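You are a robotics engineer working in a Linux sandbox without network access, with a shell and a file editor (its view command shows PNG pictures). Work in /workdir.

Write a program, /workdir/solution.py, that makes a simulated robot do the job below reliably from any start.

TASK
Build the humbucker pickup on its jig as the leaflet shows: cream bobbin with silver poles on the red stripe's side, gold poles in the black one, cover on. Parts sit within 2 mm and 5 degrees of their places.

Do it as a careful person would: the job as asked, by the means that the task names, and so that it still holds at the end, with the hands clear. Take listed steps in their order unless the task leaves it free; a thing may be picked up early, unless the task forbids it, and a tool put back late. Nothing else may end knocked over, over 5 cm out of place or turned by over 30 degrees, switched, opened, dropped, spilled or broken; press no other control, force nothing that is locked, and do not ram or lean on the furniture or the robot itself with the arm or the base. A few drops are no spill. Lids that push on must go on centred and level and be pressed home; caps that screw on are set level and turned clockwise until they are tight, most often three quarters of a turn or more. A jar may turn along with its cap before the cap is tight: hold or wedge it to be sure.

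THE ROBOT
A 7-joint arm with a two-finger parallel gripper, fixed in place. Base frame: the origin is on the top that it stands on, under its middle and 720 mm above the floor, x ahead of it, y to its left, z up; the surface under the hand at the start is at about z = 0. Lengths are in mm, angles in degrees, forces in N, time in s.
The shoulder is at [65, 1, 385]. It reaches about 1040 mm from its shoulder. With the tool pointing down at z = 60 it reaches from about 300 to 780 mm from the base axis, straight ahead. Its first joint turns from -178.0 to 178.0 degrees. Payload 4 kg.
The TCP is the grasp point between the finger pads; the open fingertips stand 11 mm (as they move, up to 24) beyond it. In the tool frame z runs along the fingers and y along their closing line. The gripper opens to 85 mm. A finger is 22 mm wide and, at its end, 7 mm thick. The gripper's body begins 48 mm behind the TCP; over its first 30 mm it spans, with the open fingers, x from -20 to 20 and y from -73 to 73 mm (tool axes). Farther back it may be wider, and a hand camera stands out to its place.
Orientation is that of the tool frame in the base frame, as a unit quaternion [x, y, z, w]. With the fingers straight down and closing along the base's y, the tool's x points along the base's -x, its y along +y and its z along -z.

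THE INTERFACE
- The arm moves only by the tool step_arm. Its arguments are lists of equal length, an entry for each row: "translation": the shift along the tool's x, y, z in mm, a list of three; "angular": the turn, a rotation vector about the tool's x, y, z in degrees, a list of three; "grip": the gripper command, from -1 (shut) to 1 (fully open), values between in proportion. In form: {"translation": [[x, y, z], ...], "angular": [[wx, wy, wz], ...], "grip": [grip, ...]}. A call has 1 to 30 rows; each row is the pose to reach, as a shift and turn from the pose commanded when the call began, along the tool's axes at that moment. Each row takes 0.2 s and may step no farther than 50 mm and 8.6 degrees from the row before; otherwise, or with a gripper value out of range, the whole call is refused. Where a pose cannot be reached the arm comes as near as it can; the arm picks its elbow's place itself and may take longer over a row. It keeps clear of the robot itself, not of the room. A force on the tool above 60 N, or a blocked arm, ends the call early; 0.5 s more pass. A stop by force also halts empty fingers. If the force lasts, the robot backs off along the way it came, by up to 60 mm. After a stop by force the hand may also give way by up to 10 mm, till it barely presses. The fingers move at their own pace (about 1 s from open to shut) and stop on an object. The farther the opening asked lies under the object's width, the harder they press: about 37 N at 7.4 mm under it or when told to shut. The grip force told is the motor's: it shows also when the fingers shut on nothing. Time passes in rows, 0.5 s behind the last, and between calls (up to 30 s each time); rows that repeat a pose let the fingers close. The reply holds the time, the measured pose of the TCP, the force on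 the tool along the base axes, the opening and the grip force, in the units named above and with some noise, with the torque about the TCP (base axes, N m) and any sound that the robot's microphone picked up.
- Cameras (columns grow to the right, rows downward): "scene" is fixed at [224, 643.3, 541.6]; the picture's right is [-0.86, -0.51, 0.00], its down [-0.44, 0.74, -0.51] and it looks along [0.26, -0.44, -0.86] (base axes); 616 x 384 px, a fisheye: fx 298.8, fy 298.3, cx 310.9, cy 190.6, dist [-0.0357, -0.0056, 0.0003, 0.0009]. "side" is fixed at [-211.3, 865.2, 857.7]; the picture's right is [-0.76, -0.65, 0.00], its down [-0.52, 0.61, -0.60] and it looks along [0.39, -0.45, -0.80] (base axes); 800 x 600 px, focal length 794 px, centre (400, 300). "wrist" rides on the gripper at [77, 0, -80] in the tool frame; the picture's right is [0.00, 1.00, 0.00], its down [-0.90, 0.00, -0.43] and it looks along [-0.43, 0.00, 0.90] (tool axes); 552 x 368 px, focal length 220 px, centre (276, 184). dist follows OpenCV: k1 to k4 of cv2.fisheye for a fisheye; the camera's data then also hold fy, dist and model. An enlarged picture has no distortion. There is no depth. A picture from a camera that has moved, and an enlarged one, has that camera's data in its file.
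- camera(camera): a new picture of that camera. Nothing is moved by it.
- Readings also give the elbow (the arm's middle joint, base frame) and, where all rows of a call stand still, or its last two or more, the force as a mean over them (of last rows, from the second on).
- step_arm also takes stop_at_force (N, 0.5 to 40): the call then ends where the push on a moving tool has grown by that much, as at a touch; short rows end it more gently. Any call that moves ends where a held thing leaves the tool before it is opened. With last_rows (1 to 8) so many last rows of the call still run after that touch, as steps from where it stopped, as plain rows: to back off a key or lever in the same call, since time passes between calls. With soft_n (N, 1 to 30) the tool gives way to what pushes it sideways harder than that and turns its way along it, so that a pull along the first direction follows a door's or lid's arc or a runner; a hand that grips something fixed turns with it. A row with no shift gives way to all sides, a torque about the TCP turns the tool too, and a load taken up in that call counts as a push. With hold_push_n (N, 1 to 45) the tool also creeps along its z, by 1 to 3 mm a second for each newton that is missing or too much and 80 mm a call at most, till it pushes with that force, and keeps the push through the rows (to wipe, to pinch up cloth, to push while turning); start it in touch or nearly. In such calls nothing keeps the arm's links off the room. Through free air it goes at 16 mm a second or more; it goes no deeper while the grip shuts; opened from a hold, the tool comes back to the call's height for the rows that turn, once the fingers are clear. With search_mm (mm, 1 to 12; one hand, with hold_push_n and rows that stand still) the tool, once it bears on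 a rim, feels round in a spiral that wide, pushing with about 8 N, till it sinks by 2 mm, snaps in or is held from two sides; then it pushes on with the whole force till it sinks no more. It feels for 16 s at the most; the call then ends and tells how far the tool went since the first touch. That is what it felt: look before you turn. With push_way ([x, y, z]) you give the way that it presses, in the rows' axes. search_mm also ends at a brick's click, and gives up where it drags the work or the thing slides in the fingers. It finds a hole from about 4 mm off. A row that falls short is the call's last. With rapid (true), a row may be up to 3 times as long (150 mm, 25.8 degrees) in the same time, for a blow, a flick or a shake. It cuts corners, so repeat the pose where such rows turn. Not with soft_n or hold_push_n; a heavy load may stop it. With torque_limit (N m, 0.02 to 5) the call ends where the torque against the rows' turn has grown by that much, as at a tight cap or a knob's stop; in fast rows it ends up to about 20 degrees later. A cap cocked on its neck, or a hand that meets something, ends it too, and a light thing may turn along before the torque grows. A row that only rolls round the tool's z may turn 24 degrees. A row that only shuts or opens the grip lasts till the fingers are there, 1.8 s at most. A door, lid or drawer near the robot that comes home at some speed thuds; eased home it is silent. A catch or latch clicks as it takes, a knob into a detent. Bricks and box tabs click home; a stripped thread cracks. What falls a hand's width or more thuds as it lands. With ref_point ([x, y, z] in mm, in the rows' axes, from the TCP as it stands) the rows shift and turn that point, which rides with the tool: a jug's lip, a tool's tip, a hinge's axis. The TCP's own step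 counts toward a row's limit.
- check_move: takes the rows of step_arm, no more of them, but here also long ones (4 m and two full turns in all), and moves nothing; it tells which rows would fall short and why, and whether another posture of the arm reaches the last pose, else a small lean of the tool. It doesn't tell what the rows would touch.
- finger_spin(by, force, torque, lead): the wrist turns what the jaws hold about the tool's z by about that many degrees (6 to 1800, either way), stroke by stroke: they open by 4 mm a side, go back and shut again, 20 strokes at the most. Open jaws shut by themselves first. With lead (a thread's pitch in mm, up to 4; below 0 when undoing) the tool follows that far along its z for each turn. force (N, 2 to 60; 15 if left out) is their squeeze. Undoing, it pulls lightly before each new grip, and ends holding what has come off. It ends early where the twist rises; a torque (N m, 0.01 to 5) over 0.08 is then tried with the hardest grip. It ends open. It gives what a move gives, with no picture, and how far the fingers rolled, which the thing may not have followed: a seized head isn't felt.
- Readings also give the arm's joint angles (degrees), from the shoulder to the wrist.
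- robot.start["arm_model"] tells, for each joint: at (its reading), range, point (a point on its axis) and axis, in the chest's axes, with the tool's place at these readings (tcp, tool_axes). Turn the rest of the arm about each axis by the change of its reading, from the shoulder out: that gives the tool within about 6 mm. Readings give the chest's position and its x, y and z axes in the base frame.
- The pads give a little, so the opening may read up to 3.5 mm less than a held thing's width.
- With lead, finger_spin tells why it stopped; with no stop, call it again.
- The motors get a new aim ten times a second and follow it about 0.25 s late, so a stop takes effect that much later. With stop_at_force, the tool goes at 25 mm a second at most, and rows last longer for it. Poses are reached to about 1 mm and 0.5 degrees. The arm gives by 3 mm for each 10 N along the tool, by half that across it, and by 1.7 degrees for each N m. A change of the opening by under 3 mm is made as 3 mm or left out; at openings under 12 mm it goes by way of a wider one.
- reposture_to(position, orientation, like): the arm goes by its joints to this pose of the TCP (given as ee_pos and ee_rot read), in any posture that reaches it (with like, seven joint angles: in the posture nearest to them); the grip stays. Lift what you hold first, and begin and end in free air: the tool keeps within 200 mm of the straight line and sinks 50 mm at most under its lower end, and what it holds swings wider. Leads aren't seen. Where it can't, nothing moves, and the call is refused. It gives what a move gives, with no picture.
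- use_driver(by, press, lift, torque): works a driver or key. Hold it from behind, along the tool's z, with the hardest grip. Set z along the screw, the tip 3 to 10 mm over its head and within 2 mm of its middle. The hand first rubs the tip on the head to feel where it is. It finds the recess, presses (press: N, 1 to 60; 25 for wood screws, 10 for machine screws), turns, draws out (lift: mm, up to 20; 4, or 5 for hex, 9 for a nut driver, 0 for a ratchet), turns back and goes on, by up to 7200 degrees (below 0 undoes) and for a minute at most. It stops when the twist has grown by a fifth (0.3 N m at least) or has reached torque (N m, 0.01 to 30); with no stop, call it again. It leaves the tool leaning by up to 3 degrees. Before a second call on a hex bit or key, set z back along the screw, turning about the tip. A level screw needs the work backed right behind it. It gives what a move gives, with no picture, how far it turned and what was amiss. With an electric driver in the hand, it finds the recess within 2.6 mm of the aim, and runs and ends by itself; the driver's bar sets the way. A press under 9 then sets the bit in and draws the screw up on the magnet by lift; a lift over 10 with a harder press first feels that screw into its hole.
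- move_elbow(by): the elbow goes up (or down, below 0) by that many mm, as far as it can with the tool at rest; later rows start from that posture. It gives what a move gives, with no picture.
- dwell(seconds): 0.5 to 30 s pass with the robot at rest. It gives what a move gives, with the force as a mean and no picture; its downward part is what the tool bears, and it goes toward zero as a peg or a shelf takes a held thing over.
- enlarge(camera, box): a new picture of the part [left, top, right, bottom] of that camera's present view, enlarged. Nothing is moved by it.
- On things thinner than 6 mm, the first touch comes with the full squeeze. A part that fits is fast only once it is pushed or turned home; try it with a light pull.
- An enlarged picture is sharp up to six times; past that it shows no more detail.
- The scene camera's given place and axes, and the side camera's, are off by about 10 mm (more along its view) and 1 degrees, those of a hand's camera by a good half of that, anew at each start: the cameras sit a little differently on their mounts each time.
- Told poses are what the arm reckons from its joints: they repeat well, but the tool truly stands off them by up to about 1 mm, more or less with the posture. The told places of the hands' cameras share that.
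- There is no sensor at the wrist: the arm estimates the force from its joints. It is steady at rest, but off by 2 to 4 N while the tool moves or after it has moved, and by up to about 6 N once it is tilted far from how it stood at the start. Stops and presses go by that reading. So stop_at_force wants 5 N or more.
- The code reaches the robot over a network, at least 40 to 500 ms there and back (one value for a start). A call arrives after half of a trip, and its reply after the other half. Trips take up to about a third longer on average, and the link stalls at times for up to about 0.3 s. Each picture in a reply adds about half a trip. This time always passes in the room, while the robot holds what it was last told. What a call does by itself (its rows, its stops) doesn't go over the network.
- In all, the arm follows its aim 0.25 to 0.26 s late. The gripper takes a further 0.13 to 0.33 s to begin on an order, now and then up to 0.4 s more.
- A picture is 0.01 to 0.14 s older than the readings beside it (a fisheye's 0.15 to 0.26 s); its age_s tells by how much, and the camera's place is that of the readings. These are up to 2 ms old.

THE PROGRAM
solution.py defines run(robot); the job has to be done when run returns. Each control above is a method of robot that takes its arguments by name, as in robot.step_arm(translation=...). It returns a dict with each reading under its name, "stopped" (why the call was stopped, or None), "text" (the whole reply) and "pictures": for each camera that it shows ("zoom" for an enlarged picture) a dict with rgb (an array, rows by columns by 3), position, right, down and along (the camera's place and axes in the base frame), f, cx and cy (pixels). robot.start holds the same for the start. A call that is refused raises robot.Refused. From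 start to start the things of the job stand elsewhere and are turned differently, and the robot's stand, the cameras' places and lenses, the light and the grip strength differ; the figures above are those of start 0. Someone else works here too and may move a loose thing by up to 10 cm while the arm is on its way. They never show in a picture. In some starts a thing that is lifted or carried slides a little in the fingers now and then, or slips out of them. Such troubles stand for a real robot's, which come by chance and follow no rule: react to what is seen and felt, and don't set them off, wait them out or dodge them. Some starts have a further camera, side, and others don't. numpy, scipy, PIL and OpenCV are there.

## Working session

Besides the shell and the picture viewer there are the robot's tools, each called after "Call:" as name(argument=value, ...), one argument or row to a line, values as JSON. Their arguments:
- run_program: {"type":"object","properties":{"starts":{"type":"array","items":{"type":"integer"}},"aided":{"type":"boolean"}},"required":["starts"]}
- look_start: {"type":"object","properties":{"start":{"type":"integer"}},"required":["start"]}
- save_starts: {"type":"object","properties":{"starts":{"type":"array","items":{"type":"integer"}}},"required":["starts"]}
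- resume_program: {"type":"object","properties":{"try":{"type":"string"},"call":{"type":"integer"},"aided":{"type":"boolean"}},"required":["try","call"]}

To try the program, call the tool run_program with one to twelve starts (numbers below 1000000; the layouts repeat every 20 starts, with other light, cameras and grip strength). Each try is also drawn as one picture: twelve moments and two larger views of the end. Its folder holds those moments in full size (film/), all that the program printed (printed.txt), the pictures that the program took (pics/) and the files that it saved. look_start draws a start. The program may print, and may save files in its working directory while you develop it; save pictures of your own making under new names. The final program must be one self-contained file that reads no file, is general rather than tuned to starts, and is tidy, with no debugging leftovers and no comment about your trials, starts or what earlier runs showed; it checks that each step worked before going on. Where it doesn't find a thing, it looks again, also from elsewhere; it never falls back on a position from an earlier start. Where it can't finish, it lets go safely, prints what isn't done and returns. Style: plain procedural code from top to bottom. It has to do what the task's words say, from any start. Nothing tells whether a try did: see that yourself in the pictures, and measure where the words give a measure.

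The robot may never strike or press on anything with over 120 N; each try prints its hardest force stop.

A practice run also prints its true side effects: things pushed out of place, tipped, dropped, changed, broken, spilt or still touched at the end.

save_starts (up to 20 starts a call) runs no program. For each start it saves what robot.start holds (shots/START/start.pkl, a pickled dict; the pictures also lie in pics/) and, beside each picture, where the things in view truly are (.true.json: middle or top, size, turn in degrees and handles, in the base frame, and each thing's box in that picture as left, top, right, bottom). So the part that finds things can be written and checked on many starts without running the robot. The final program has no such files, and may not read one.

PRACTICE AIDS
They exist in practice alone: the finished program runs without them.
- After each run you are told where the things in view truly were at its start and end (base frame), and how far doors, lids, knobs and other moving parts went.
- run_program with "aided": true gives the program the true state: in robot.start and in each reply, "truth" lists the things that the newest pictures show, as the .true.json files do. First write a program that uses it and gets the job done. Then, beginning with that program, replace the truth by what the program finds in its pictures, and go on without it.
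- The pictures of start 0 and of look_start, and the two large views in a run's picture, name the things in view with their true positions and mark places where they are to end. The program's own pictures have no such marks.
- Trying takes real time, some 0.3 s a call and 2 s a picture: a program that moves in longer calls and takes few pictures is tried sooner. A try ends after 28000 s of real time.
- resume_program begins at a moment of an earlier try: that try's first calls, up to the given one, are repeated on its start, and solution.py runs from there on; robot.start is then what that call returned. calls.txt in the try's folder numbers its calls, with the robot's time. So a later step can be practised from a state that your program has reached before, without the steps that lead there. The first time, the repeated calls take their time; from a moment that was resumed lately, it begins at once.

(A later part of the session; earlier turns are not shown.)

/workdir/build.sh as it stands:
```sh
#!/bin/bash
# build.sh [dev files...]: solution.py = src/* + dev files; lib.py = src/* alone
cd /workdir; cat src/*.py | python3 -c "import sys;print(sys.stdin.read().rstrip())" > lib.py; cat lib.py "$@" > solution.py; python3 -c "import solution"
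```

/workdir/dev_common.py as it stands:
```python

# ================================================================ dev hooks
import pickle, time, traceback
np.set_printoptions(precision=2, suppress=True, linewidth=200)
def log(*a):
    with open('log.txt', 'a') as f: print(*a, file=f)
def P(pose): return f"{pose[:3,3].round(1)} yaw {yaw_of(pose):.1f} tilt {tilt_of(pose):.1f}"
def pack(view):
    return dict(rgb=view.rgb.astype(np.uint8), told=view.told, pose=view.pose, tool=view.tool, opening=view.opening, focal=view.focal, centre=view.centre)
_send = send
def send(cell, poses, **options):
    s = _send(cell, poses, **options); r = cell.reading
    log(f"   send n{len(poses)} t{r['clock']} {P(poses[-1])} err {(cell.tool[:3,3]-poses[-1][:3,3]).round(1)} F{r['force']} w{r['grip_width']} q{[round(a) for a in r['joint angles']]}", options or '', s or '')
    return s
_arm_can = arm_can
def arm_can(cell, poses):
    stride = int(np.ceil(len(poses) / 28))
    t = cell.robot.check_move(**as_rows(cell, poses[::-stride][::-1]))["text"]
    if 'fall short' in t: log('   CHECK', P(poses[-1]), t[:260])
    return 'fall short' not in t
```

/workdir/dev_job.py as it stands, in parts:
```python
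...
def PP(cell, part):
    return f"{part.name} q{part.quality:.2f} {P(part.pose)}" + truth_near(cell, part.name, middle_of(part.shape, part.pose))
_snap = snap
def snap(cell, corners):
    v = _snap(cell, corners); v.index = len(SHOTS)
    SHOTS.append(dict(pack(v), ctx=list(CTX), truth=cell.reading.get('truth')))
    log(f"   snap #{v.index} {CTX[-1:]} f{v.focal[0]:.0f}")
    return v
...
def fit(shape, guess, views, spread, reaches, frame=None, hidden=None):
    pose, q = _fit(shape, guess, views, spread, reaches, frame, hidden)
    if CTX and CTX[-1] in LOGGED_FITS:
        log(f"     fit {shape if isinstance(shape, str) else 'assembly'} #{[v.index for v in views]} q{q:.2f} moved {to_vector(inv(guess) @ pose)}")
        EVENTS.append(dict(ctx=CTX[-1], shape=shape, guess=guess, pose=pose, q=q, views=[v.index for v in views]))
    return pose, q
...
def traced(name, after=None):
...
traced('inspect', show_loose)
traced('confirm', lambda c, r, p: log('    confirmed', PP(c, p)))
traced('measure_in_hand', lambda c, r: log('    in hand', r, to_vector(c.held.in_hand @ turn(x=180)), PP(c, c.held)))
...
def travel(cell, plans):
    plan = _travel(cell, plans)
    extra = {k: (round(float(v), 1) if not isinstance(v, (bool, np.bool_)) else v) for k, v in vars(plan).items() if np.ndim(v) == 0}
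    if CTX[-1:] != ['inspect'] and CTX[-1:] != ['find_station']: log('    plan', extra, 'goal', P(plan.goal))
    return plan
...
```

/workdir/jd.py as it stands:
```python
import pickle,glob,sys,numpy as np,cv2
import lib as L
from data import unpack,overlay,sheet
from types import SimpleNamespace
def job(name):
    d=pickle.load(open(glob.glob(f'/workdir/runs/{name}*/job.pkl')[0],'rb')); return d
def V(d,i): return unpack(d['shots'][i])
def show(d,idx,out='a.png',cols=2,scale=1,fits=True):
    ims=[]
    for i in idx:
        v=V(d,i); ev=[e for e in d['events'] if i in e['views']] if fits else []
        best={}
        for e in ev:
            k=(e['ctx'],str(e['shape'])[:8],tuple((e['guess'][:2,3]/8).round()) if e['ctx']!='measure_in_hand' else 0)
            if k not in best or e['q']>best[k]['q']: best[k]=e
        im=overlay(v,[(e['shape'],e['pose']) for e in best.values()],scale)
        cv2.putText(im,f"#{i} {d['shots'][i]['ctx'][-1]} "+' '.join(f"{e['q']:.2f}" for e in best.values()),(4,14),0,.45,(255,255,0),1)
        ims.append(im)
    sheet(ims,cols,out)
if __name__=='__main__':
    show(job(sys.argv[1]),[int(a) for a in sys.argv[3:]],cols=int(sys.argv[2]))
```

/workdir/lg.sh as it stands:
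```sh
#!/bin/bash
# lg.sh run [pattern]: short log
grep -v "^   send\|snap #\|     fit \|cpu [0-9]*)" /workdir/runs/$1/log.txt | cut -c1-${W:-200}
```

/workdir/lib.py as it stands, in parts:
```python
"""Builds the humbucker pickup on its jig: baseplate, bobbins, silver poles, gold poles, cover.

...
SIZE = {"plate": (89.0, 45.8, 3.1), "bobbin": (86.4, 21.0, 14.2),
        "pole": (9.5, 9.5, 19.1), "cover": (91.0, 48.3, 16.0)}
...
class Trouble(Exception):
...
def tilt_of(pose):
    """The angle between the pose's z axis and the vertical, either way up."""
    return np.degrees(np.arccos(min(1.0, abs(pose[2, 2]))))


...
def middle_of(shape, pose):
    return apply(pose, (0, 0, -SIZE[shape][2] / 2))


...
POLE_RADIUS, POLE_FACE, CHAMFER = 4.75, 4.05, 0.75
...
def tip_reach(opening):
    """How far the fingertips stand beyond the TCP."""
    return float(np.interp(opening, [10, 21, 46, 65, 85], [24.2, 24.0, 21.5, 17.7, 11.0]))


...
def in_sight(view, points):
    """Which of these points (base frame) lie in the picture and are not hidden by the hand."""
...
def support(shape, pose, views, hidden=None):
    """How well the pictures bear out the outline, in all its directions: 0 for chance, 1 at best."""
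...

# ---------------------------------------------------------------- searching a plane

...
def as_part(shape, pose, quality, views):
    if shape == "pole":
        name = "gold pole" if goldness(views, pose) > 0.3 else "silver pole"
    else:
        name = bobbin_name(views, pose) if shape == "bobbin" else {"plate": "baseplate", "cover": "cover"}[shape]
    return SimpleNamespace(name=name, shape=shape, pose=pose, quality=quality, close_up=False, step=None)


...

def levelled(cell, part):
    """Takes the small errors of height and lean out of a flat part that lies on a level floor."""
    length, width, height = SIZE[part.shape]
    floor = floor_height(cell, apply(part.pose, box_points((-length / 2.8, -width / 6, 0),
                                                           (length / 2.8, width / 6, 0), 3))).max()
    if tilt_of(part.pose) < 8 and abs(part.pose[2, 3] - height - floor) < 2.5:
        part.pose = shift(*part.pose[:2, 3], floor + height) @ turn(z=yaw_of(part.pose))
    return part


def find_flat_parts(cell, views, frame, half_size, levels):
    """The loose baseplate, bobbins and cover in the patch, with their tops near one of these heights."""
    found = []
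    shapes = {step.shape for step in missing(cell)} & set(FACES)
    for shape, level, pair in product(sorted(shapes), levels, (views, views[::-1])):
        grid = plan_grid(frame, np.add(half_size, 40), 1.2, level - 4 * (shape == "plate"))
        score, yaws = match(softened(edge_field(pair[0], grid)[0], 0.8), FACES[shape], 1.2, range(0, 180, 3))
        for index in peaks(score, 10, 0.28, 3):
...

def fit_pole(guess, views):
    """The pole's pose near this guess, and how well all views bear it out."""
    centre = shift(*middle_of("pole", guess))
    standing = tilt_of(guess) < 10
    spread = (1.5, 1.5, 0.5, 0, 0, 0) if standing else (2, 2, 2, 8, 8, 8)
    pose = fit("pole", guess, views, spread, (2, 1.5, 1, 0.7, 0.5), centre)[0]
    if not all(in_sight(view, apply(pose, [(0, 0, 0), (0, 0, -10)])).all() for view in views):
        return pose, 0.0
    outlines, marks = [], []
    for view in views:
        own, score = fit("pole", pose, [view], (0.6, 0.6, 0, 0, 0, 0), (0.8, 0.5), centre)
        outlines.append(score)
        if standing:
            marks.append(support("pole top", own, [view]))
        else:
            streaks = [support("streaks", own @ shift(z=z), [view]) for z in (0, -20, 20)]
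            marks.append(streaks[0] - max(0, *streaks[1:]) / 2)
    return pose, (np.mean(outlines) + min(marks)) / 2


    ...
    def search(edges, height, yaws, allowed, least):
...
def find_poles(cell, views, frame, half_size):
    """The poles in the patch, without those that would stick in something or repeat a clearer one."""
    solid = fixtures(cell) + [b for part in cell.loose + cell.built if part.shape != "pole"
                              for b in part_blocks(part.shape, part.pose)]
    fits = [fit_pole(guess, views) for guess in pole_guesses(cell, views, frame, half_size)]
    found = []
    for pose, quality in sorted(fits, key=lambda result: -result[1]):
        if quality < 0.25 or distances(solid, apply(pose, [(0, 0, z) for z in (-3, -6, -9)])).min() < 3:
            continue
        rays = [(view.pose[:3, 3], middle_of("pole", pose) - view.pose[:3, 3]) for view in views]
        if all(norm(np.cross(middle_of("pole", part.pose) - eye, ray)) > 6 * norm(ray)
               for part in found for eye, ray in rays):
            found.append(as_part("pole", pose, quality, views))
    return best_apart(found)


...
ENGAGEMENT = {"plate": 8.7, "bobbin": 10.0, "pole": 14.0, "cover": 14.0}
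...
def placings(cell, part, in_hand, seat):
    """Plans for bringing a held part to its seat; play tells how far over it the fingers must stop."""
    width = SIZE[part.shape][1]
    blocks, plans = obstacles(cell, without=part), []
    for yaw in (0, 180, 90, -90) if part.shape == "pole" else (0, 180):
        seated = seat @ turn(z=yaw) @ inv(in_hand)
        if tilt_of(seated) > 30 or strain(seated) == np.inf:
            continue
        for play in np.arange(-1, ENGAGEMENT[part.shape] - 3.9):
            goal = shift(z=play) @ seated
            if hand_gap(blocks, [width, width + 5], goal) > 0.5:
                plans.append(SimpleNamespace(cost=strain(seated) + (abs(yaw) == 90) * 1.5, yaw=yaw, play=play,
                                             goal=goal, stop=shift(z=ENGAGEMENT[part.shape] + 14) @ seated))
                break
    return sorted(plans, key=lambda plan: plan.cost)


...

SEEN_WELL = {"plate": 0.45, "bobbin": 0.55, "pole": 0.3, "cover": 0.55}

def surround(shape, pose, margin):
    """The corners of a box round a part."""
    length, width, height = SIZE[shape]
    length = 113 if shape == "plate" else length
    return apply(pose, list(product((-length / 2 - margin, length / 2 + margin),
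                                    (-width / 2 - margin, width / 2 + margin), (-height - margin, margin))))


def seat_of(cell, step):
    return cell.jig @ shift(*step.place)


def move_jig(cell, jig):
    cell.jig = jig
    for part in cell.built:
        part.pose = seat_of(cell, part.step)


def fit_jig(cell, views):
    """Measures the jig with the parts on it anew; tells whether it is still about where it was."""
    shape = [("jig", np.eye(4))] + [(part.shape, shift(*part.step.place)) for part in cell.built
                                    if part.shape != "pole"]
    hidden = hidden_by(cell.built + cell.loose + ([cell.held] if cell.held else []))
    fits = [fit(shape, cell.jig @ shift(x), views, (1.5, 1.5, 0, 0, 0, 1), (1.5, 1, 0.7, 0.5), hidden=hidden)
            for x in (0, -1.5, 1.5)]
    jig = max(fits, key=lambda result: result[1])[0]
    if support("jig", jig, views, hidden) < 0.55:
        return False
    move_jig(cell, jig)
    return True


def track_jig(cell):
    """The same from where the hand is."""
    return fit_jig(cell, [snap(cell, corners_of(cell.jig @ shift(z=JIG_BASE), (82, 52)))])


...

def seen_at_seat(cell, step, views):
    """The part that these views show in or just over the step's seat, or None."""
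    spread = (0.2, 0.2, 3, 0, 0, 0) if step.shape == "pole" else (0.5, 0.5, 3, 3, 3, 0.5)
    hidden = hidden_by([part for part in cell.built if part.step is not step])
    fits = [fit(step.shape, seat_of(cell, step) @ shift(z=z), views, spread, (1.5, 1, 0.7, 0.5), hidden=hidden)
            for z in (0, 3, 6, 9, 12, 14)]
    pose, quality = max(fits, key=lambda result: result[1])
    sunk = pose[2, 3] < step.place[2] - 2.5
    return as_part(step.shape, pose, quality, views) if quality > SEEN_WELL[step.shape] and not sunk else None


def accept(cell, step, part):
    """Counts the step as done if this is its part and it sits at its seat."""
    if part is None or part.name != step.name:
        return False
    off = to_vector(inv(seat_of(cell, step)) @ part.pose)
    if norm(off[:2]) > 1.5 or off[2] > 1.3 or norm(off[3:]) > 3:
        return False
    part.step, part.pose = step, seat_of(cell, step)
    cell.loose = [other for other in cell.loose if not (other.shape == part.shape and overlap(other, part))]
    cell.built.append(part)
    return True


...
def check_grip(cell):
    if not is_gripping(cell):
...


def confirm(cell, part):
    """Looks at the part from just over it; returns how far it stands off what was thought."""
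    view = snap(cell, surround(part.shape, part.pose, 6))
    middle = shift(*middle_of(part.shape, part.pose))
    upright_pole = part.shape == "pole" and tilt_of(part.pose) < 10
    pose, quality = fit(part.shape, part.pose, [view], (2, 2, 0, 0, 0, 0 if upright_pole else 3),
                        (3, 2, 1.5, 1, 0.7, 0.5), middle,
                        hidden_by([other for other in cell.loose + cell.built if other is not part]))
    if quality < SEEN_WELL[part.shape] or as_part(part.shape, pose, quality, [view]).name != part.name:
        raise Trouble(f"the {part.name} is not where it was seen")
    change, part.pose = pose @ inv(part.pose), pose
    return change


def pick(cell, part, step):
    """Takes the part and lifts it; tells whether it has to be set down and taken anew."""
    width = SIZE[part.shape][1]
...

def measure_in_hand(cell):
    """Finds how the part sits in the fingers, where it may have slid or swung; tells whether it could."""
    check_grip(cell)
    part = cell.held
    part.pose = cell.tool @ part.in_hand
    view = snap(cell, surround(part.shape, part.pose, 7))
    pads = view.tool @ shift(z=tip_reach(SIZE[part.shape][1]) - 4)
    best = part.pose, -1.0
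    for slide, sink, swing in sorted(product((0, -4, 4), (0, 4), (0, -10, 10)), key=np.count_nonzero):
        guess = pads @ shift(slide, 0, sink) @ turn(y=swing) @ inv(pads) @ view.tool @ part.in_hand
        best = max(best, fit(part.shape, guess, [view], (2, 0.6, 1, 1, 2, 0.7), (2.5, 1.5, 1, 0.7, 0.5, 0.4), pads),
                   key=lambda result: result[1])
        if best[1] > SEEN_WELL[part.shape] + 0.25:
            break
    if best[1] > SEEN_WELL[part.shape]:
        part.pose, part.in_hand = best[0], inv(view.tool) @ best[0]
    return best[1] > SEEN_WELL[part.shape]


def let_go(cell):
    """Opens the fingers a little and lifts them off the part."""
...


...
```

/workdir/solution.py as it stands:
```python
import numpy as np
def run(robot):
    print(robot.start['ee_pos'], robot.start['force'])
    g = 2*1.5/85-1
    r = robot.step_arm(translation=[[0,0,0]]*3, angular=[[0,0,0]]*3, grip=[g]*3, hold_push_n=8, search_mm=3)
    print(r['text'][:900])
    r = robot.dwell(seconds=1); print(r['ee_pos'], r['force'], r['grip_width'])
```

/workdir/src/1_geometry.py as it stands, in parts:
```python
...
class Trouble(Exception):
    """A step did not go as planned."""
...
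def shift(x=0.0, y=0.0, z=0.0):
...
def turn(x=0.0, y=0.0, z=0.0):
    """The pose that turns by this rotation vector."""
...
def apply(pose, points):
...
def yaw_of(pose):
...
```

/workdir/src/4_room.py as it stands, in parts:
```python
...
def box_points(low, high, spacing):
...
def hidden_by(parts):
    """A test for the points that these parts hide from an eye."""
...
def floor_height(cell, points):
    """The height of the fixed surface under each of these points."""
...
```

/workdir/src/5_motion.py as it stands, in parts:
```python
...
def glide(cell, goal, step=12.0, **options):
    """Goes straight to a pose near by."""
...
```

```bash
cd /workdir && cat > t10.py <<'EOF'
from jd import *
from lib import *
import sys
for f in sorted(sum((glob.glob(f'runs/{a}*/job.pkl') for a in sys.argv[1:]),[])):
    d=job(f.split('/')[1]+'/'*0); ev=d['events']
    for i,s in enumerate(d['shots']):
        if s['ctx'][-1]=='measure_in_hand' and s['truth']:
            E=[e for e in ev if e['views']==[i]]; e=E[0]
            word={'plate':'baseplate'}.get(e['shape'],e['shape'])
            g=middle_of(e['shape'],e['guess'])+(0,0,5.2*(e['shape']=='plate'))
            T=[t for t in s['truth'] if word in t['name']]
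            if not T: continue
            t=min(T,key=lambda t:norm(np.subtract(t['centre'],g)))
            dd=s['tool'][:3,:3].T@(np.array(t['centre'])-g)
            if norm(dd)>2.3 or abs(t.get('tilt',0)-tilt_of(e['guess']))>3: print(f.split('/')[1],i,s['ctx'][-2],e['shape'],'truth-guess (tool)',dd,'tilt',t.get('tilt'),round(tilt_of(e['guess']),1),'q',[round(x['q'],2) for x in E[:1]],round(max(x['q'] for x in E),2))
EOF
python3 t10.py 011; W=170 ./lg.sh 011_start7 | grep -v "loose" | awk '/regrasp.: True/{f=1} f{print; n++} n>45{exit}'; grep -B3 -A3 "left the tool" runs/011_start[79]/log.txt | grep send | cut -c1-200
```

```text
011_start13 48 insert pole truth-guess (tool) [ 3.5  -1.23 -3.5 ] tilt 1 0.3 q [0.5] 0.5
011_start13 50 insert pole truth-guess (tool) [ 6.35 -1.46 -7.62] tilt 10 0.2 q [0.62] 0.62
011_start13 53 set_down pole truth-guess (tool) [ 6.22 -1.48 -7.21] tilt 10 0.3 q [0.62] 0.62
011_start13 54 set_down pole truth-guess (tool) [ 6.54 -0.97 -7.43] tilt 10 0.0 q [0.55] 0.55
011_start13 65 insert pole truth-guess (tool) [ 3.7  -1.46 -4.32] tilt 9 0.1 q [0.57] 0.57
011_start13 67 insert pole truth-guess (tool) [ 3.6  -1.32 -4.75] tilt 9 0.3 q [0.54] 0.54
011_start13 70 set_down pole truth-guess (tool) [ 4.01 -1.49 -4.78] tilt 8 0.1 q [0.54] 0.54
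011_start13 71 set_down pole truth-guess (tool) [ 4.46 -1.68 -5.03] tilt 8 0.3 q [0.46] 0.46
011_start7 119 set_down pole truth-guess (tool) [0.12 0.63 0.19] tilt 179 0.2 q [0.73] 0.73
011_start7 123 insert pole truth-guess (tool) [-0.83 -0.43 -0.3 ] tilt 179 0.2 q [0.67] 0.67
011_start7 131 set_down pole truth-guess (tool) [ 3.42  0.08 -4.64] tilt 92 89.9 q [0.56] 0.56
011_start9 35 set_down bobbin truth-guess (tool) [ 0.09 -0.32  0.37] tilt 5 0.1 q [0.9] 0.9
    plan {'cost': 6.3, 'regrasp': True, 'opening': 19.5} goal [114.4 539.5  24.2] yaw 102.9 tilt 51.9
  > confirm t665.5 silver pole
    confirmed silver pole q0.55 [113.2 546.4   4.1] yaw 103.3 tilt 88.1 | off truth [ 0.1  0.7 -0.5] yaw -167.0 tilt 90
 > set_down t674.6
  > measure_in_hand t674.6
    in hand True [-12.19  -0.07  16.45  -0.    38.69   0.01] silver pole q0.55 [114.  545.2  30.7] yaw -78.8 tilt 89.3 | off truth [-0.2  1.5 -0.2] yaw -167.0 tilt 90
    plan {'cost': 0.8} goal [291.9 357.4  33.3] yaw 60.1 tilt 38.7
  > measure_in_hand t684.4
    in hand True [-12.    -0.12  16.29   0.05  37.94   0.02] silver pole q0.55 [282.5 340.5  57.8] yaw 60.2 tilt 0.5 | off truth [-0.5  0.5  0.2] yaw 105.0 tilt 179
  > let_go t689.6
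> clear_up t693.6 silver pole
 > look_for t694.9 silver pole
  > look_closely t694.9 pole
   > inspect t694.9
> try_step t705.0 silver pole
 > pick t705.0 silver pole silver pole
    plan {'cost': 0.0, 'regrasp': False, 'opening': 19.5} goal [283.  340.9  44.2] yaw 0.1 tilt 0.0
  > confirm t711.3 silver pole
    confirmed silver pole q0.68 [282.7 341.   28. ] yaw -89.9 tilt 0.0 | off truth [-0.3  1.  -0.5] yaw 105.0 tilt 180
 > insert t719.8 silver pole
    plan {'cost': 0.0, 'yaw': 180.0, 'play': 4.0} goal [218.9 462.1  71.5] yaw 90.0 tilt 0.2
  > measure_in_hand t724.2
    in hand True [ 0.19 -0.12 16.    0.2   0.21 -0.  ] silver pole q0.68 [218.3 462.6  79.2] yaw 90.0 tilt 0.4 | off truth [ 0.3  0.6 -0.3] yaw -165.0 tilt 179
  > fit_jig t724.2
    jig True [229.7 471.7   0. ] yaw -90.0 tilt 0.0  | off truth [-0.3  1.7  0. ] yaw -90.0 tilt 0
  > let_go t730.7
 > fit_jig t734.6
    jig True [230.  472.1   0. ] yaw -89.9 tilt 0.0  | off truth [0.  2.1 0. ] yaw -90.0 tilt 0
 > seen_at_seat t734.6 silver pole
    at seat [ 0.01 -0.09 -0.59  0.    0.   -0.  ] silver pole q0.70 [218.8 462.5  50.9] yaw -89.9 tilt 0.0 | off truth [-0.2  0.5 -0.6] yaw -165.0 tilt 180
> try_step t734.6 silver pole
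> clear_up t734.6 silver pole
 > look_for t734.6 silver pole
  > look_closely t734.6 pole
   > inspect t734.6
> try_step t748.9 silver pole
 > pick t748.9 silver pole silver pole
    plan {'cost': 12.5, 'regrasp': True, 'opening': 24.5} goal [117.6 693.8  25.1] yaw -0.5 tilt 0.6
  > confirm t758.9 silver pole
    confirmed silver pole q0.62 [107.4 693.4   4. ] yaw 179.8 tilt 89.4 | off truth [-1.   1.3 -1.1] yaw 89.0 tilt 90
 > set_down t767.6
  > measure_in_hand t767.6
    in hand True [-12.51  -0.11  23.94   0.05  88.54  -0.  ] silver pole q0.62 [103.9 694.1  28. ] yaw -10.7 tilt 88.0 | off truth [-4.6  1.  -4.3] yaw 90.0 tilt 90
    plan {'cost': 1.9} goal [296.1 342.6  38. ] yaw 90.1 tilt 1.5
  > measure_in_hand t778.0
    in hand True [-12.42  -0.13  23.74   0.06  88.12  -0.01] silver pole q0.62 [295.9 331.3  43.5] yaw 94.7 tilt 89.7 | off truth [-0.1 -3.2 -4.6] yaw -180.0 tilt 92
runs/011_start7/log.txt-   send n4 t636.9 [157.9 566.   44.1] yaw 75.1 tilt 0.0 err [ 0.2 -0.1 -0.2] F[1.1, 1.2, 0.2] w9.1 q[76, 61, -8, 78, 10, 42, -12]  
runs/011_start7/log.txt-   send n5 t638.6 [157.9 566.   74.1] yaw 75.1 tilt 0.0 err [0.2 0.6 0.2] F[1.5, 2.3, 0.0] w9.1 q[76, 58, -8, 78, 10, 45, -12]  
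runs/011_start7/log.txt:   send n18 t641.4 [218.9 462.4  95.5] yaw 90.0 tilt 0.0 err [-85.4  49.5   0.2] F[0.1, 2.5, -0.7] w0.0 q[76, 51, -10, 92, 13, 38, -9]  stopped in row 10: the held thing left t
runs/011_start7/log.txt-   send n4 t643.3 [133.5 511.9  95.7] yaw 82.9 tilt 0.3 err [ 0.3  0.1 -0.2] F[0.1, 2.6, -0.8] w6.0 q[76, 51, -10, 92, 13, 38, -9]  
runs/011_start9/log.txt-   send n4 t258.5 [266.5 270.1  42.2] yaw 59.8 tilt 0.0 err [-0.2 -0.1  0.4] F[-0.4, -0.5, 0.0] w20.9 q[56, 48, 5, 127, -38, 6, 45]  
runs/011_start9/log.txt-   send n5 t260.2 [266.5 270.1  72.3] yaw 59.8 tilt 0.0 err [0.1 0.1 0.4] F[-1.0, 0.9, -1.8] w20.9 q[60, 43, 10, 128, -37, 12, 44]  
runs/011_start9/log.txt:   send n12 t262.6 [240.5 420.2  90. ] yaw 90.0 tilt 0.1 err [  9.8 -30.    0.4] F[-0.5, 0.3, -0.6] w12.5 q[75, 46, 17, 110, -26, 28, 44]  stopped in row 9: the held thing left
runs/011_start9/log.txt-   send n4 t264.5 [250.3 390.2  90.4] yaw 83.8 tilt 0.2 err [ 0.   0.  -0.2] F[-0.5, -0.4, -0.3] w18.3 q[75, 46, 17, 110, -26, 28, 44]  
```

```bash
cd /workdir && W=170 ./lg.sh 011_start7 | grep -v "loose [gc]" | awk '/t778.0/{f=1} f{print; n++} n>42{exit}'; python3 - <<'EOF'
from jd import *
d=job('011_start7'); 
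for i in range(112,146): print(i,d['shots'][i]['ctx'][-1],end='; ')
show(d,[116,117,122,123,125,129],'a.png',fits=False,cols=2)
EOF
```

```text
  > measure_in_hand t778.0
    in hand True [-12.42  -0.13  23.74   0.06  88.12  -0.01] silver pole q0.62 [295.9 331.3  43.5] yaw 94.7 tilt 89.7 | off truth [-0.1 -3.2 -4.6] yaw -180.0 tilt 92
  > let_go t782.5
> clear_up t786.5 silver pole
 > look_for t787.8 silver pole
  > look_closely t787.8 pole
   > inspect t787.8
    loose silver pole q0.43 [297.1 335.4  12.6] yaw -90.5 tilt 89.4 | off truth [ 1.6  0.9 -1.5] yaw -179.0 tilt 90
> try_step t797.8 silver pole
 > pick t797.8 silver pole silver pole
 ! pick: no free way was found
! try_step: no free way was found
> clear_up t801.1 silver pole
 > look_for t802.6 silver pole
  > look_closely t802.6 pole
   > inspect t802.6
    loose silver pole q0.46 [297.4 335.3  13.5] yaw 80.6 tilt 90.0 | off truth [ 1.6  0.9 -0.4] yaw -179.0 tilt 90
> try_step t809.8 silver pole
 > pick t809.8 silver pole silver pole
    plan {'cost': 6.2, 'regrasp': True, 'opening': 24.5} goal [297.2 328.9  33.8] yaw 88.7 tilt 50.0
  > confirm t821.7 silver pole
    confirmed silver pole q0.46 [297.7 334.9  13.5] yaw 80.6 tilt 90.0 | off truth [ 1.9  0.4 -0.4] yaw -179.0 tilt 90
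 > set_down t831.0
  > measure_in_hand t831.0
    in hand True [-10.71  -0.1   17.41  -0.13  39.49   0.02] silver pole q0.46 [297.6 335.1  40.4] yaw 91.1 tilt 89.7 | off truth [-0.1  0.6 -0.7] yaw 178.0 tilt 90
    plan {'cost': 0.2} goal [291.7 357.   34.7] yaw 60.2 tilt 39.5
  > measure_in_hand t837.8
    in hand True [-10.71  -0.12  17.53  -0.25  39.24   0.03] silver pole q0.46 [281.9 340.8  57.6] yaw 59.9 tilt 0.1 | off truth [-0.1  0.8  0.1] yaw 137.0 tilt 1
  > let_go t843.2
> clear_up t847.0 silver pole
 > look_for t848.3 silver pole
  > look_closely t848.3 pole
   > inspect t848.3
    loose silver pole q0.68 [282.5 341.3  27.9] yaw -89.9 tilt 0.0 | off truth [ 0.5  1.3 -0.6] yaw 137.0 tilt 0
> try_step t859.7 silver pole
 > pick t859.7 silver pole silver pole
    plan {'cost': 0.0, 'regrasp': False, 'opening': 19.5} goal [282.5 341.3  44.1] yaw 0.1 tilt 0.0
  > confirm t865.8 silver pole
    confirmed silver pole q0.68 [282.2 341.3  27.9] yaw -89.9 tilt 0.0 | off truth [ 0.2  1.3 -0.6] yaw 137.0 tilt 0
 > insert t874.3 silver pole
    plan {'cost': 0.0, 'yaw': 180.0, 'play': 4.0} goal [218.9 443.4  71.7] yaw 90.1 tilt 0.0
  > measure_in_hand t878.5
    in hand True [ 0.29 -0.18 16.47  0.02 -0.3   0.  ] silver pole q0.68 [219.  443.7  78.7] yaw 89.9 tilt 0.3 | off truth [-0.   0.7  0.2] yaw -135.0 tilt 0
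112 try_step; 113 try_step; 114 confirm; 115 inspect; 116 inspect; 117 confirm; 118 measure_in_hand; 119 measure_in_hand; 120 inspect; 121 inspect; 122 confirm; 123 measure_in_hand; 124 insert; 125 try_step; 126 try_step; 127 inspect; 128 inspect; 129 confirm; 130 measure_in_hand; 131 measure_in_hand; 132 inspect; 133 inspect; 134 inspect; 135 inspect; 136 confirm; 137 measure_in_hand; 138 measure_in_hand; 139 inspect; 140 inspect; 141 confirm; 142 measure_in_hand; 143 insert; 144 try_step; 145 try_step; 
```

View /workdir/pics/a.png

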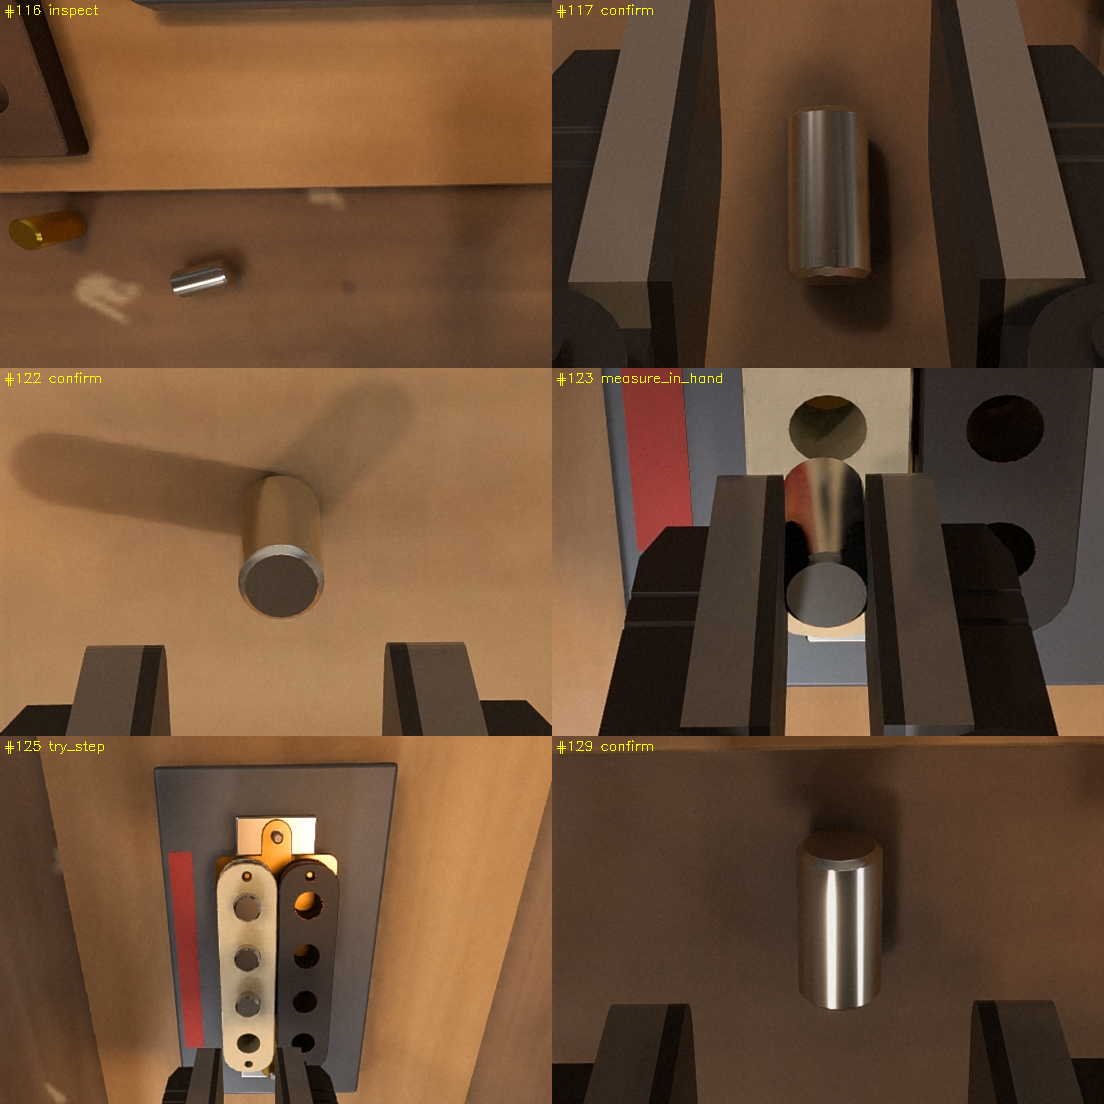

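```bash
cd /workdir && grep -A3 "snap #136" runs/011_start7/log.txt | cut -c1-150; python3 - <<'EOF'
from jd import *
d=job('011_start7'); 
show(d,[134,135,136,130],'a.png',fits=True,cols=2)
EOF
```

```text
   snap #136 ['confirm'] f1323
     fit pole #[136] q0.32 moved [-0.    0.36  0.47 -0.02  0.   -0.  ]
    confirmed silver pole q0.46 [297.7 334.9  13.5] yaw 80.6 tilt 90.0 | off truth [ 1.9  0.4 -0.4] yaw -179.0 tilt 90
   send n2 t823.1 [297.6 328.4  67.8] yaw 88.7 tilt 50.0 err [ 0.1  0.4 -0. ] F[1.3, 3.6, 1.8] w25.2 q[19, 67, -3, 139, 52, -61, 28]  
```

View /workdir/pics/a.png

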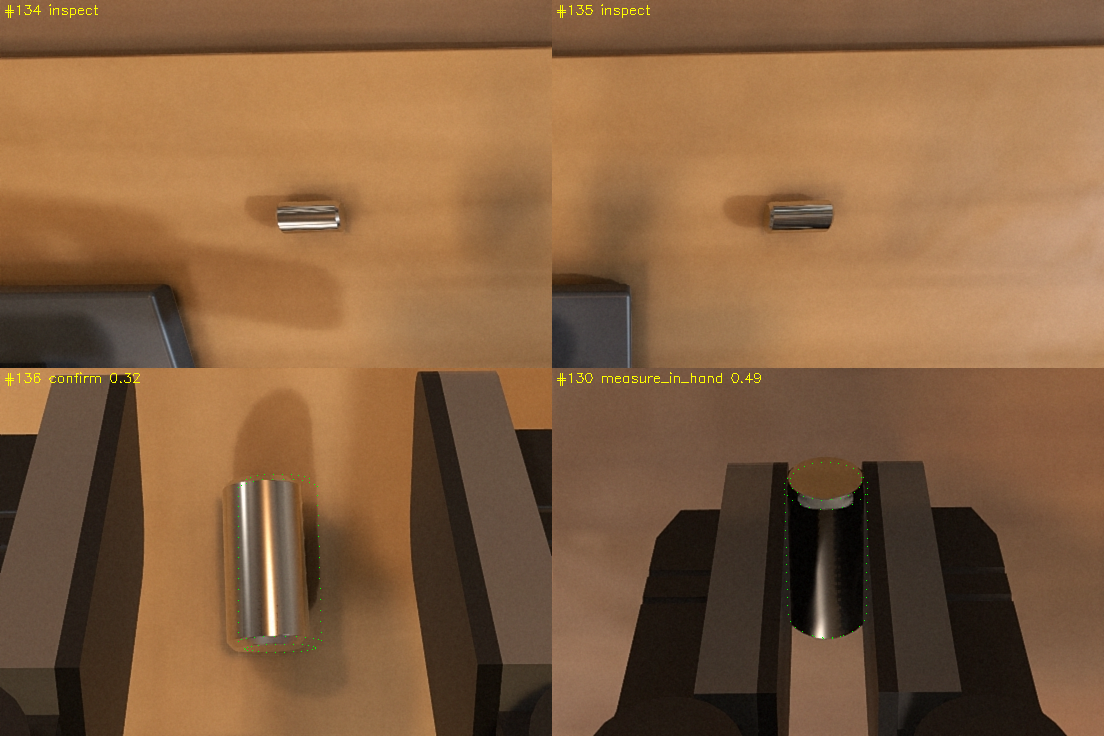

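```bash
cd /workdir && cat > ed.py <<'EOF'
def sub(f,a,b):
    f='/workdir/src/'+[n for n in sorted(__import__('os').listdir('/workdir/src')) if n.startswith(str(f))][0] if isinstance(f,int) else f
    s=open(f).read(); assert s.count(a)==1,(f,s.count(a),a); open(f,'w').write(s.replace(a,b))
def func(f,name,new):
    import re,os
    f='/workdir/src/'+[n for n in sorted(os.listdir('/workdir/src')) if n.startswith(str(f))][0]
    s=open(f).read(); m=re.search(r'^def '+name+r'\(.*?(?=^\S(?<![\)\]])|\Z)',s[0:],re.S|re.M) 
    i=re.search(r'^def '+name+r'\(',s,re.M).start()
    m=re.compile(r'\n\n\n(?=\S)|\n*\Z').search(s,i); j=m.start()
    if new.strip(): s=s[:i]+new.strip('\n')+s[j:]
    else: s=s[:i]+s[m.end():]
    open(f,'w').write(s)
EOF
python3 - <<'EOF'
from ed import *
sub(3,'''# ---------------------------------------------------------------- searching a plane''','''def best_fit(shape, guesses, views, spread, reaches, frame=None, hidden=None):
    """The fit from the first guess, unless another guess leads to a clearly better one."""
    best = fit(shape, guesses[0], views, spread, reaches, frame, hidden)
    to_beat = best[1] + 0.12
    for guess in guesses[1:]:
        if to_beat > 0.8:
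            break
        other = fit(shape, guess, views, spread, reaches, frame, hidden)
        if other[1] > to_beat:
            best, to_beat = other, other[1]
    return best


# ---------------------------------------------------------------- searching a plane''')
func(7,'levelled','''
def levelled(cell, part):
    """Takes the small errors of height and lean out of a part that lies flat on a level floor."""
    length, width, height = SIZE[part.shape]
    middle = middle_of(part.shape, part.pose)
    if part.shape == "pole" and tilt_of(part.pose) > 78:
        floor = floor_height(cell, apply(part.pose, [(0, 0, -3), (0, 0, 3 - height)])).max()
        if abs(middle[2] - POLE_RADIUS - floor) < 3:
            heading = yaw_of(part.pose @ turn(y=-90))
            part.pose = shift(*middle[:2], floor + POLE_RADIUS) @ turn(z=heading) @ turn(y=90) @ shift(z=height / 2)
    elif part.shape != "pole" and tilt_of(part.pose) < 8:
        sole = box_points((-length / 2.8, -width / 6, 0), (length / 2.8, width / 6, 0), 3)
        floor = floor_height(cell, apply(part.pose, sole)).max()
        if abs(part.pose[2, 3] - height - floor) < 2.5:
            part.pose = shift(*part.pose[:2, 3], floor + height) @ turn(z=yaw_of(part.pose))
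    return part
''')
func(7,'fit_pole','''
def pole_quality(pose, views):
    """How well all views bear out a pole: its outline, and its top face or the streaks along its side."""
    outlines, marks = [], []
    for view in views:
        if not in_sight(view, apply(pose, [(0, 0, 0), (0, 0, -10)])).all():
            return 0.0
        own, score = fit("pole", pose, [view], (0.6, 0.6, 0, 0, 0, 0), (0.8, 0.5), shift(*middle_of("pole", pose)))
        outlines.append(score)
        if tilt_of(pose) < 10:
            marks.append(support("pole top", own, [view]))
        else:
            streaks = [support("streaks", own @ shift(z=z), [view]) for z in (0, -20, 20)]
            marks.append(streaks[0] - max(0, *streaks[1:]) / 2)
    return (np.mean(outlines) + min(marks)) / 2


def fit_pole(guess, views):
    spread = (1.5, 1.5, 0.5, 0, 0, 0) if tilt_of(guess) < 10 else (2, 2, 2, 8, 8, 8)
    pose = fit("pole", guess, views, spread, (2, 1.5, 1, 0.7, 0.5), shift(*middle_of("pole", guess)))[0]
    return pose, pole_quality(pose, views)
''')
sub(7,'found.append(as_part("pole", pose, quality, views))','found.append(levelled(cell, as_part("pole", pose, quality, views)))')
sub(8,'for play in np.arange(-1, ENGAGEMENT','for play in np.arange(-3, ENGAGEMENT')
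func(9,'seat_of','''
def seat_of(cell, step):
    """Where the step's part belongs. Parts have play on their pins, so a pole goes by its own bobbin."""
    for host in cell.built:
        if step.shape == "pole" and host.shape == "bobbin" and host.step.place[1] == step.place[1]:
            return host.pose @ shift(*np.subtract(step.place, host.step.place))
    return cell.jig @ shift(*step.place)
''')
func(9,'move_jig','''
def move_jig(cell, jig):
    for part in cell.built:
        part.pose = jig @ inv(cell.jig) @ part.pose
    cell.jig = jig
''')
func(9,'fit_jig','''
def fit_jig(cell, views):
    """Measures the jig and the parts on it anew; tells whether it is still about where it was."""
    shape = [("jig", np.eye(4))] + [(part.shape, shift(*part.step.place)) for part in cell.built
                                    if part.shape != "pole"]
    hidden = hidden_by(cell.built + cell.loose + ([cell.held] if cell.held else []))
    jig = best_fit(shape, [cell.jig @ shift(x) for x in (0, -2, 2)], views, (1.5, 1.5, 0, 0, 0, 1),
                   (2, 1.5, 1, 0.7, 0.5), hidden=hidden)[0]
    if fit("jig", jig, views, (1, 1, 0, 0, 0, 0.5), (1, 0.7), hidden=hidden)[1] < 0.55:
        return False
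    cell.jig = jig
    for part in sorted(cell.built, key=lambda part: part.shape == "pole"):
        part.pose = seat_of(cell, part.step)
        if part.shape == "bobbin":
            pose, quality = fit("bobbin", part.pose, views, (1, 1, 0.7, 0, 0, 1), (1.5, 1, 0.7, 0.5, 0.4), hidden=hidden)
            part.pose = pose if quality > SEEN_WELL["bobbin"] else part.pose
    return True
''')
func(9,'seen_at_seat','''
def seen_at_seat(cell, step, views):
    """The part that these views show in or just over the step's seat, or None."""
    spread = (0.3, 0.3, 2, 0, 0, 0) if step.shape == "pole" else (0.8, 0.8, 1.5, 2, 2, 0.8)
    hidden = hidden_by([part for part in cell.built if part.step is not step])
    seat = seat_of(cell, step)
    pose, quality = best_fit(step.shape, [seat @ shift(z=z) for z in (0, 3, 6, 9, 12, 14)], views, spread,
                             (1.5, 1, 0.7, 0.5), hidden=hidden)
    sunk = pose[2, 3] < seat[2, 3] - 2.5
    return as_part(step.shape, pose, quality, views) if quality > SEEN_WELL[step.shape] and not sunk else None
''')
sub(9,'if norm(off[:2]) > 1.5 or off[2] > 1.3 or norm(off[3:]) > 3:','if norm(off[:2]) > 1.8 or off[2] > 1.8 or norm(off[3:]) > 3.5:')
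sub(9,'SEEN_WELL = {"plate": 0.45, "bobbin": 0.55, "pole": 0.3, "cover": 0.55}','SEEN_WELL = {"plate": 0.4, "bobbin": 0.5, "pole": 0.3, "cover": 0.35}')
func(9,'confirm','''
def confirm(cell, part):
    """Looks at the part from just over it; returns how far it stands off what was thought."""
    view = snap(cell, surround(part.shape, part.pose, 6))
    upright_pole = part.shape == "pole" and tilt_of(part.pose) < 10
    guesses = [shift(x, y) @ part.pose for x, y in ((0, 0), (2, 0), (-2, 0), (0, 2), (0, -2))]
    pose, quality = best_fit(part.shape, guesses, [view], (2, 2, 0, 0, 0, 0 if upright_pole else 3),
                             (2, 1.5, 1, 0.7, 0.5), shift(*middle_of(part.shape, part.pose)),
                             hidden_by([other for other in cell.loose + cell.built if other is not part]))
    if part.shape == "pole":
        quality = max(quality, pole_quality(pose, [view]))
    if quality < SEEN_WELL[part.shape] or as_part(part.shape, pose, quality, [view]).name != part.name:
        raise Trouble(f"the {part.name} is not where it was seen")
    change, part.pose = pose @ inv(part.pose), pose
    return change
''')
func(9,'measure_in_hand','''
def measure_in_hand(cell):
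    """Finds how the part sits in the fingers, where it may have slid or swung; tells whether it could."""
    check_grip(cell)
    part = cell.held
    part.pose = cell.tool @ part.in_hand
    view = snap(cell, surround(part.shape, part.pose, 7))
    pads = view.tool @ shift(z=tip_reach(SIZE[part.shape][1]) - 4)
    guesses = [pads @ shift(slide, 0, sink) @ turn(y=swing) @ inv(pads) @ view.tool @ part.in_hand
               for slide, sink, swing in sorted(product((0, -4, 4), (0, 4), (0, -10, 10)), key=np.count_nonzero)]
    pose, quality = best_fit(part.shape, guesses, [view], (2, 0.6, 1, 1, 2, 0.7), (2.5, 1.5, 1, 0.7, 0.5, 0.4), pads)
    if quality > SEEN_WELL[part.shape]:
        part.pose, part.in_hand = pose, inv(view.tool) @ pose
    return quality > SEEN_WELL[part.shape]
''')
func(9,'insert','''
def lower_in(cell, plan, seat, by_feel):
    """Lowers the held part onto its seat, feeling round for the holes if asked; tells whether it is well in."""
    def is_in():
        check_grip(cell)
        return (cell.tool @ cell.held.in_hand)[2, 3] - seat[2, 3] < max(plan.play, 0) + 2

    glide(cell, plan.stop)
    glide(cell, shift(z=-10) @ plan.stop, 5)
    check_grip(cell)
    glide(cell, plan.goal, 1.2, stop_at_force=8)
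    if by_feel and not is_in():
        send(cell, [cell.aim] * 3, hold_push_n=8, search_mm=4, push_way=(-cell.aim[2, :3]).tolist())
        if plan.play > 0:
            glide(cell, shift(z=1) @ cell.aim)
    return is_in()


def insert(cell, step):
    """Brings the held part over its seat, aims it by sight, lowers it until it is well in, and lets go."""
    part = cell.held
    plan = travel(cell, placings(cell, part, part.in_hand, seat_of(cell, step)))
    for attempt in range(3):
        if not measure_in_hand(cell):
            raise Trouble(f"the {part.name} does not sit well in the fingers")
        if not track_jig(cell):
            raise Trouble("the jig is not where it was")
        plans = [again for again in placings(cell, part, part.in_hand, seat_of(cell, step)) if again.yaw == plan.yaw]
        if not plans:
            break
        plan = plans[0]
        if lower_in(cell, plan, seat_of(cell, step), attempt > 0):
            let_go(cell)
            return
        glide(cell, shift(z=plan.stop[2, 3] - cell.aim[2, 3]) @ cell.aim, 6)
    raise Trouble(f"the {part.name} does not go in")
''')
sub('/workdir/dev_job.py',"traced('confirm'","traced('lower_in', lambda c, r, plan, seat, feel: log('    lowered', r, 'feel' if feel else '', 'play', plan.play, 'off', (inv(seat) @ c.tool @ c.held.in_hand)[:3, 3]))\ntraced('confirm'")
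sub('/workdir/dev_job.py','''return f"{part.name} q{part.quality:.2f} {P(part.pose)}"''','''return f"{part.name} q{part.quality:.2f} {P(part.pose @ turn(y=-90 * (part.shape == 'pole' and tilt_of(part.pose) > 45)))}{' LYING' * int(tilt_of(part.pose) > 45)}"''')
EOF
./build.sh dev_common.py dev_job.py
```

```text
(no output)
```

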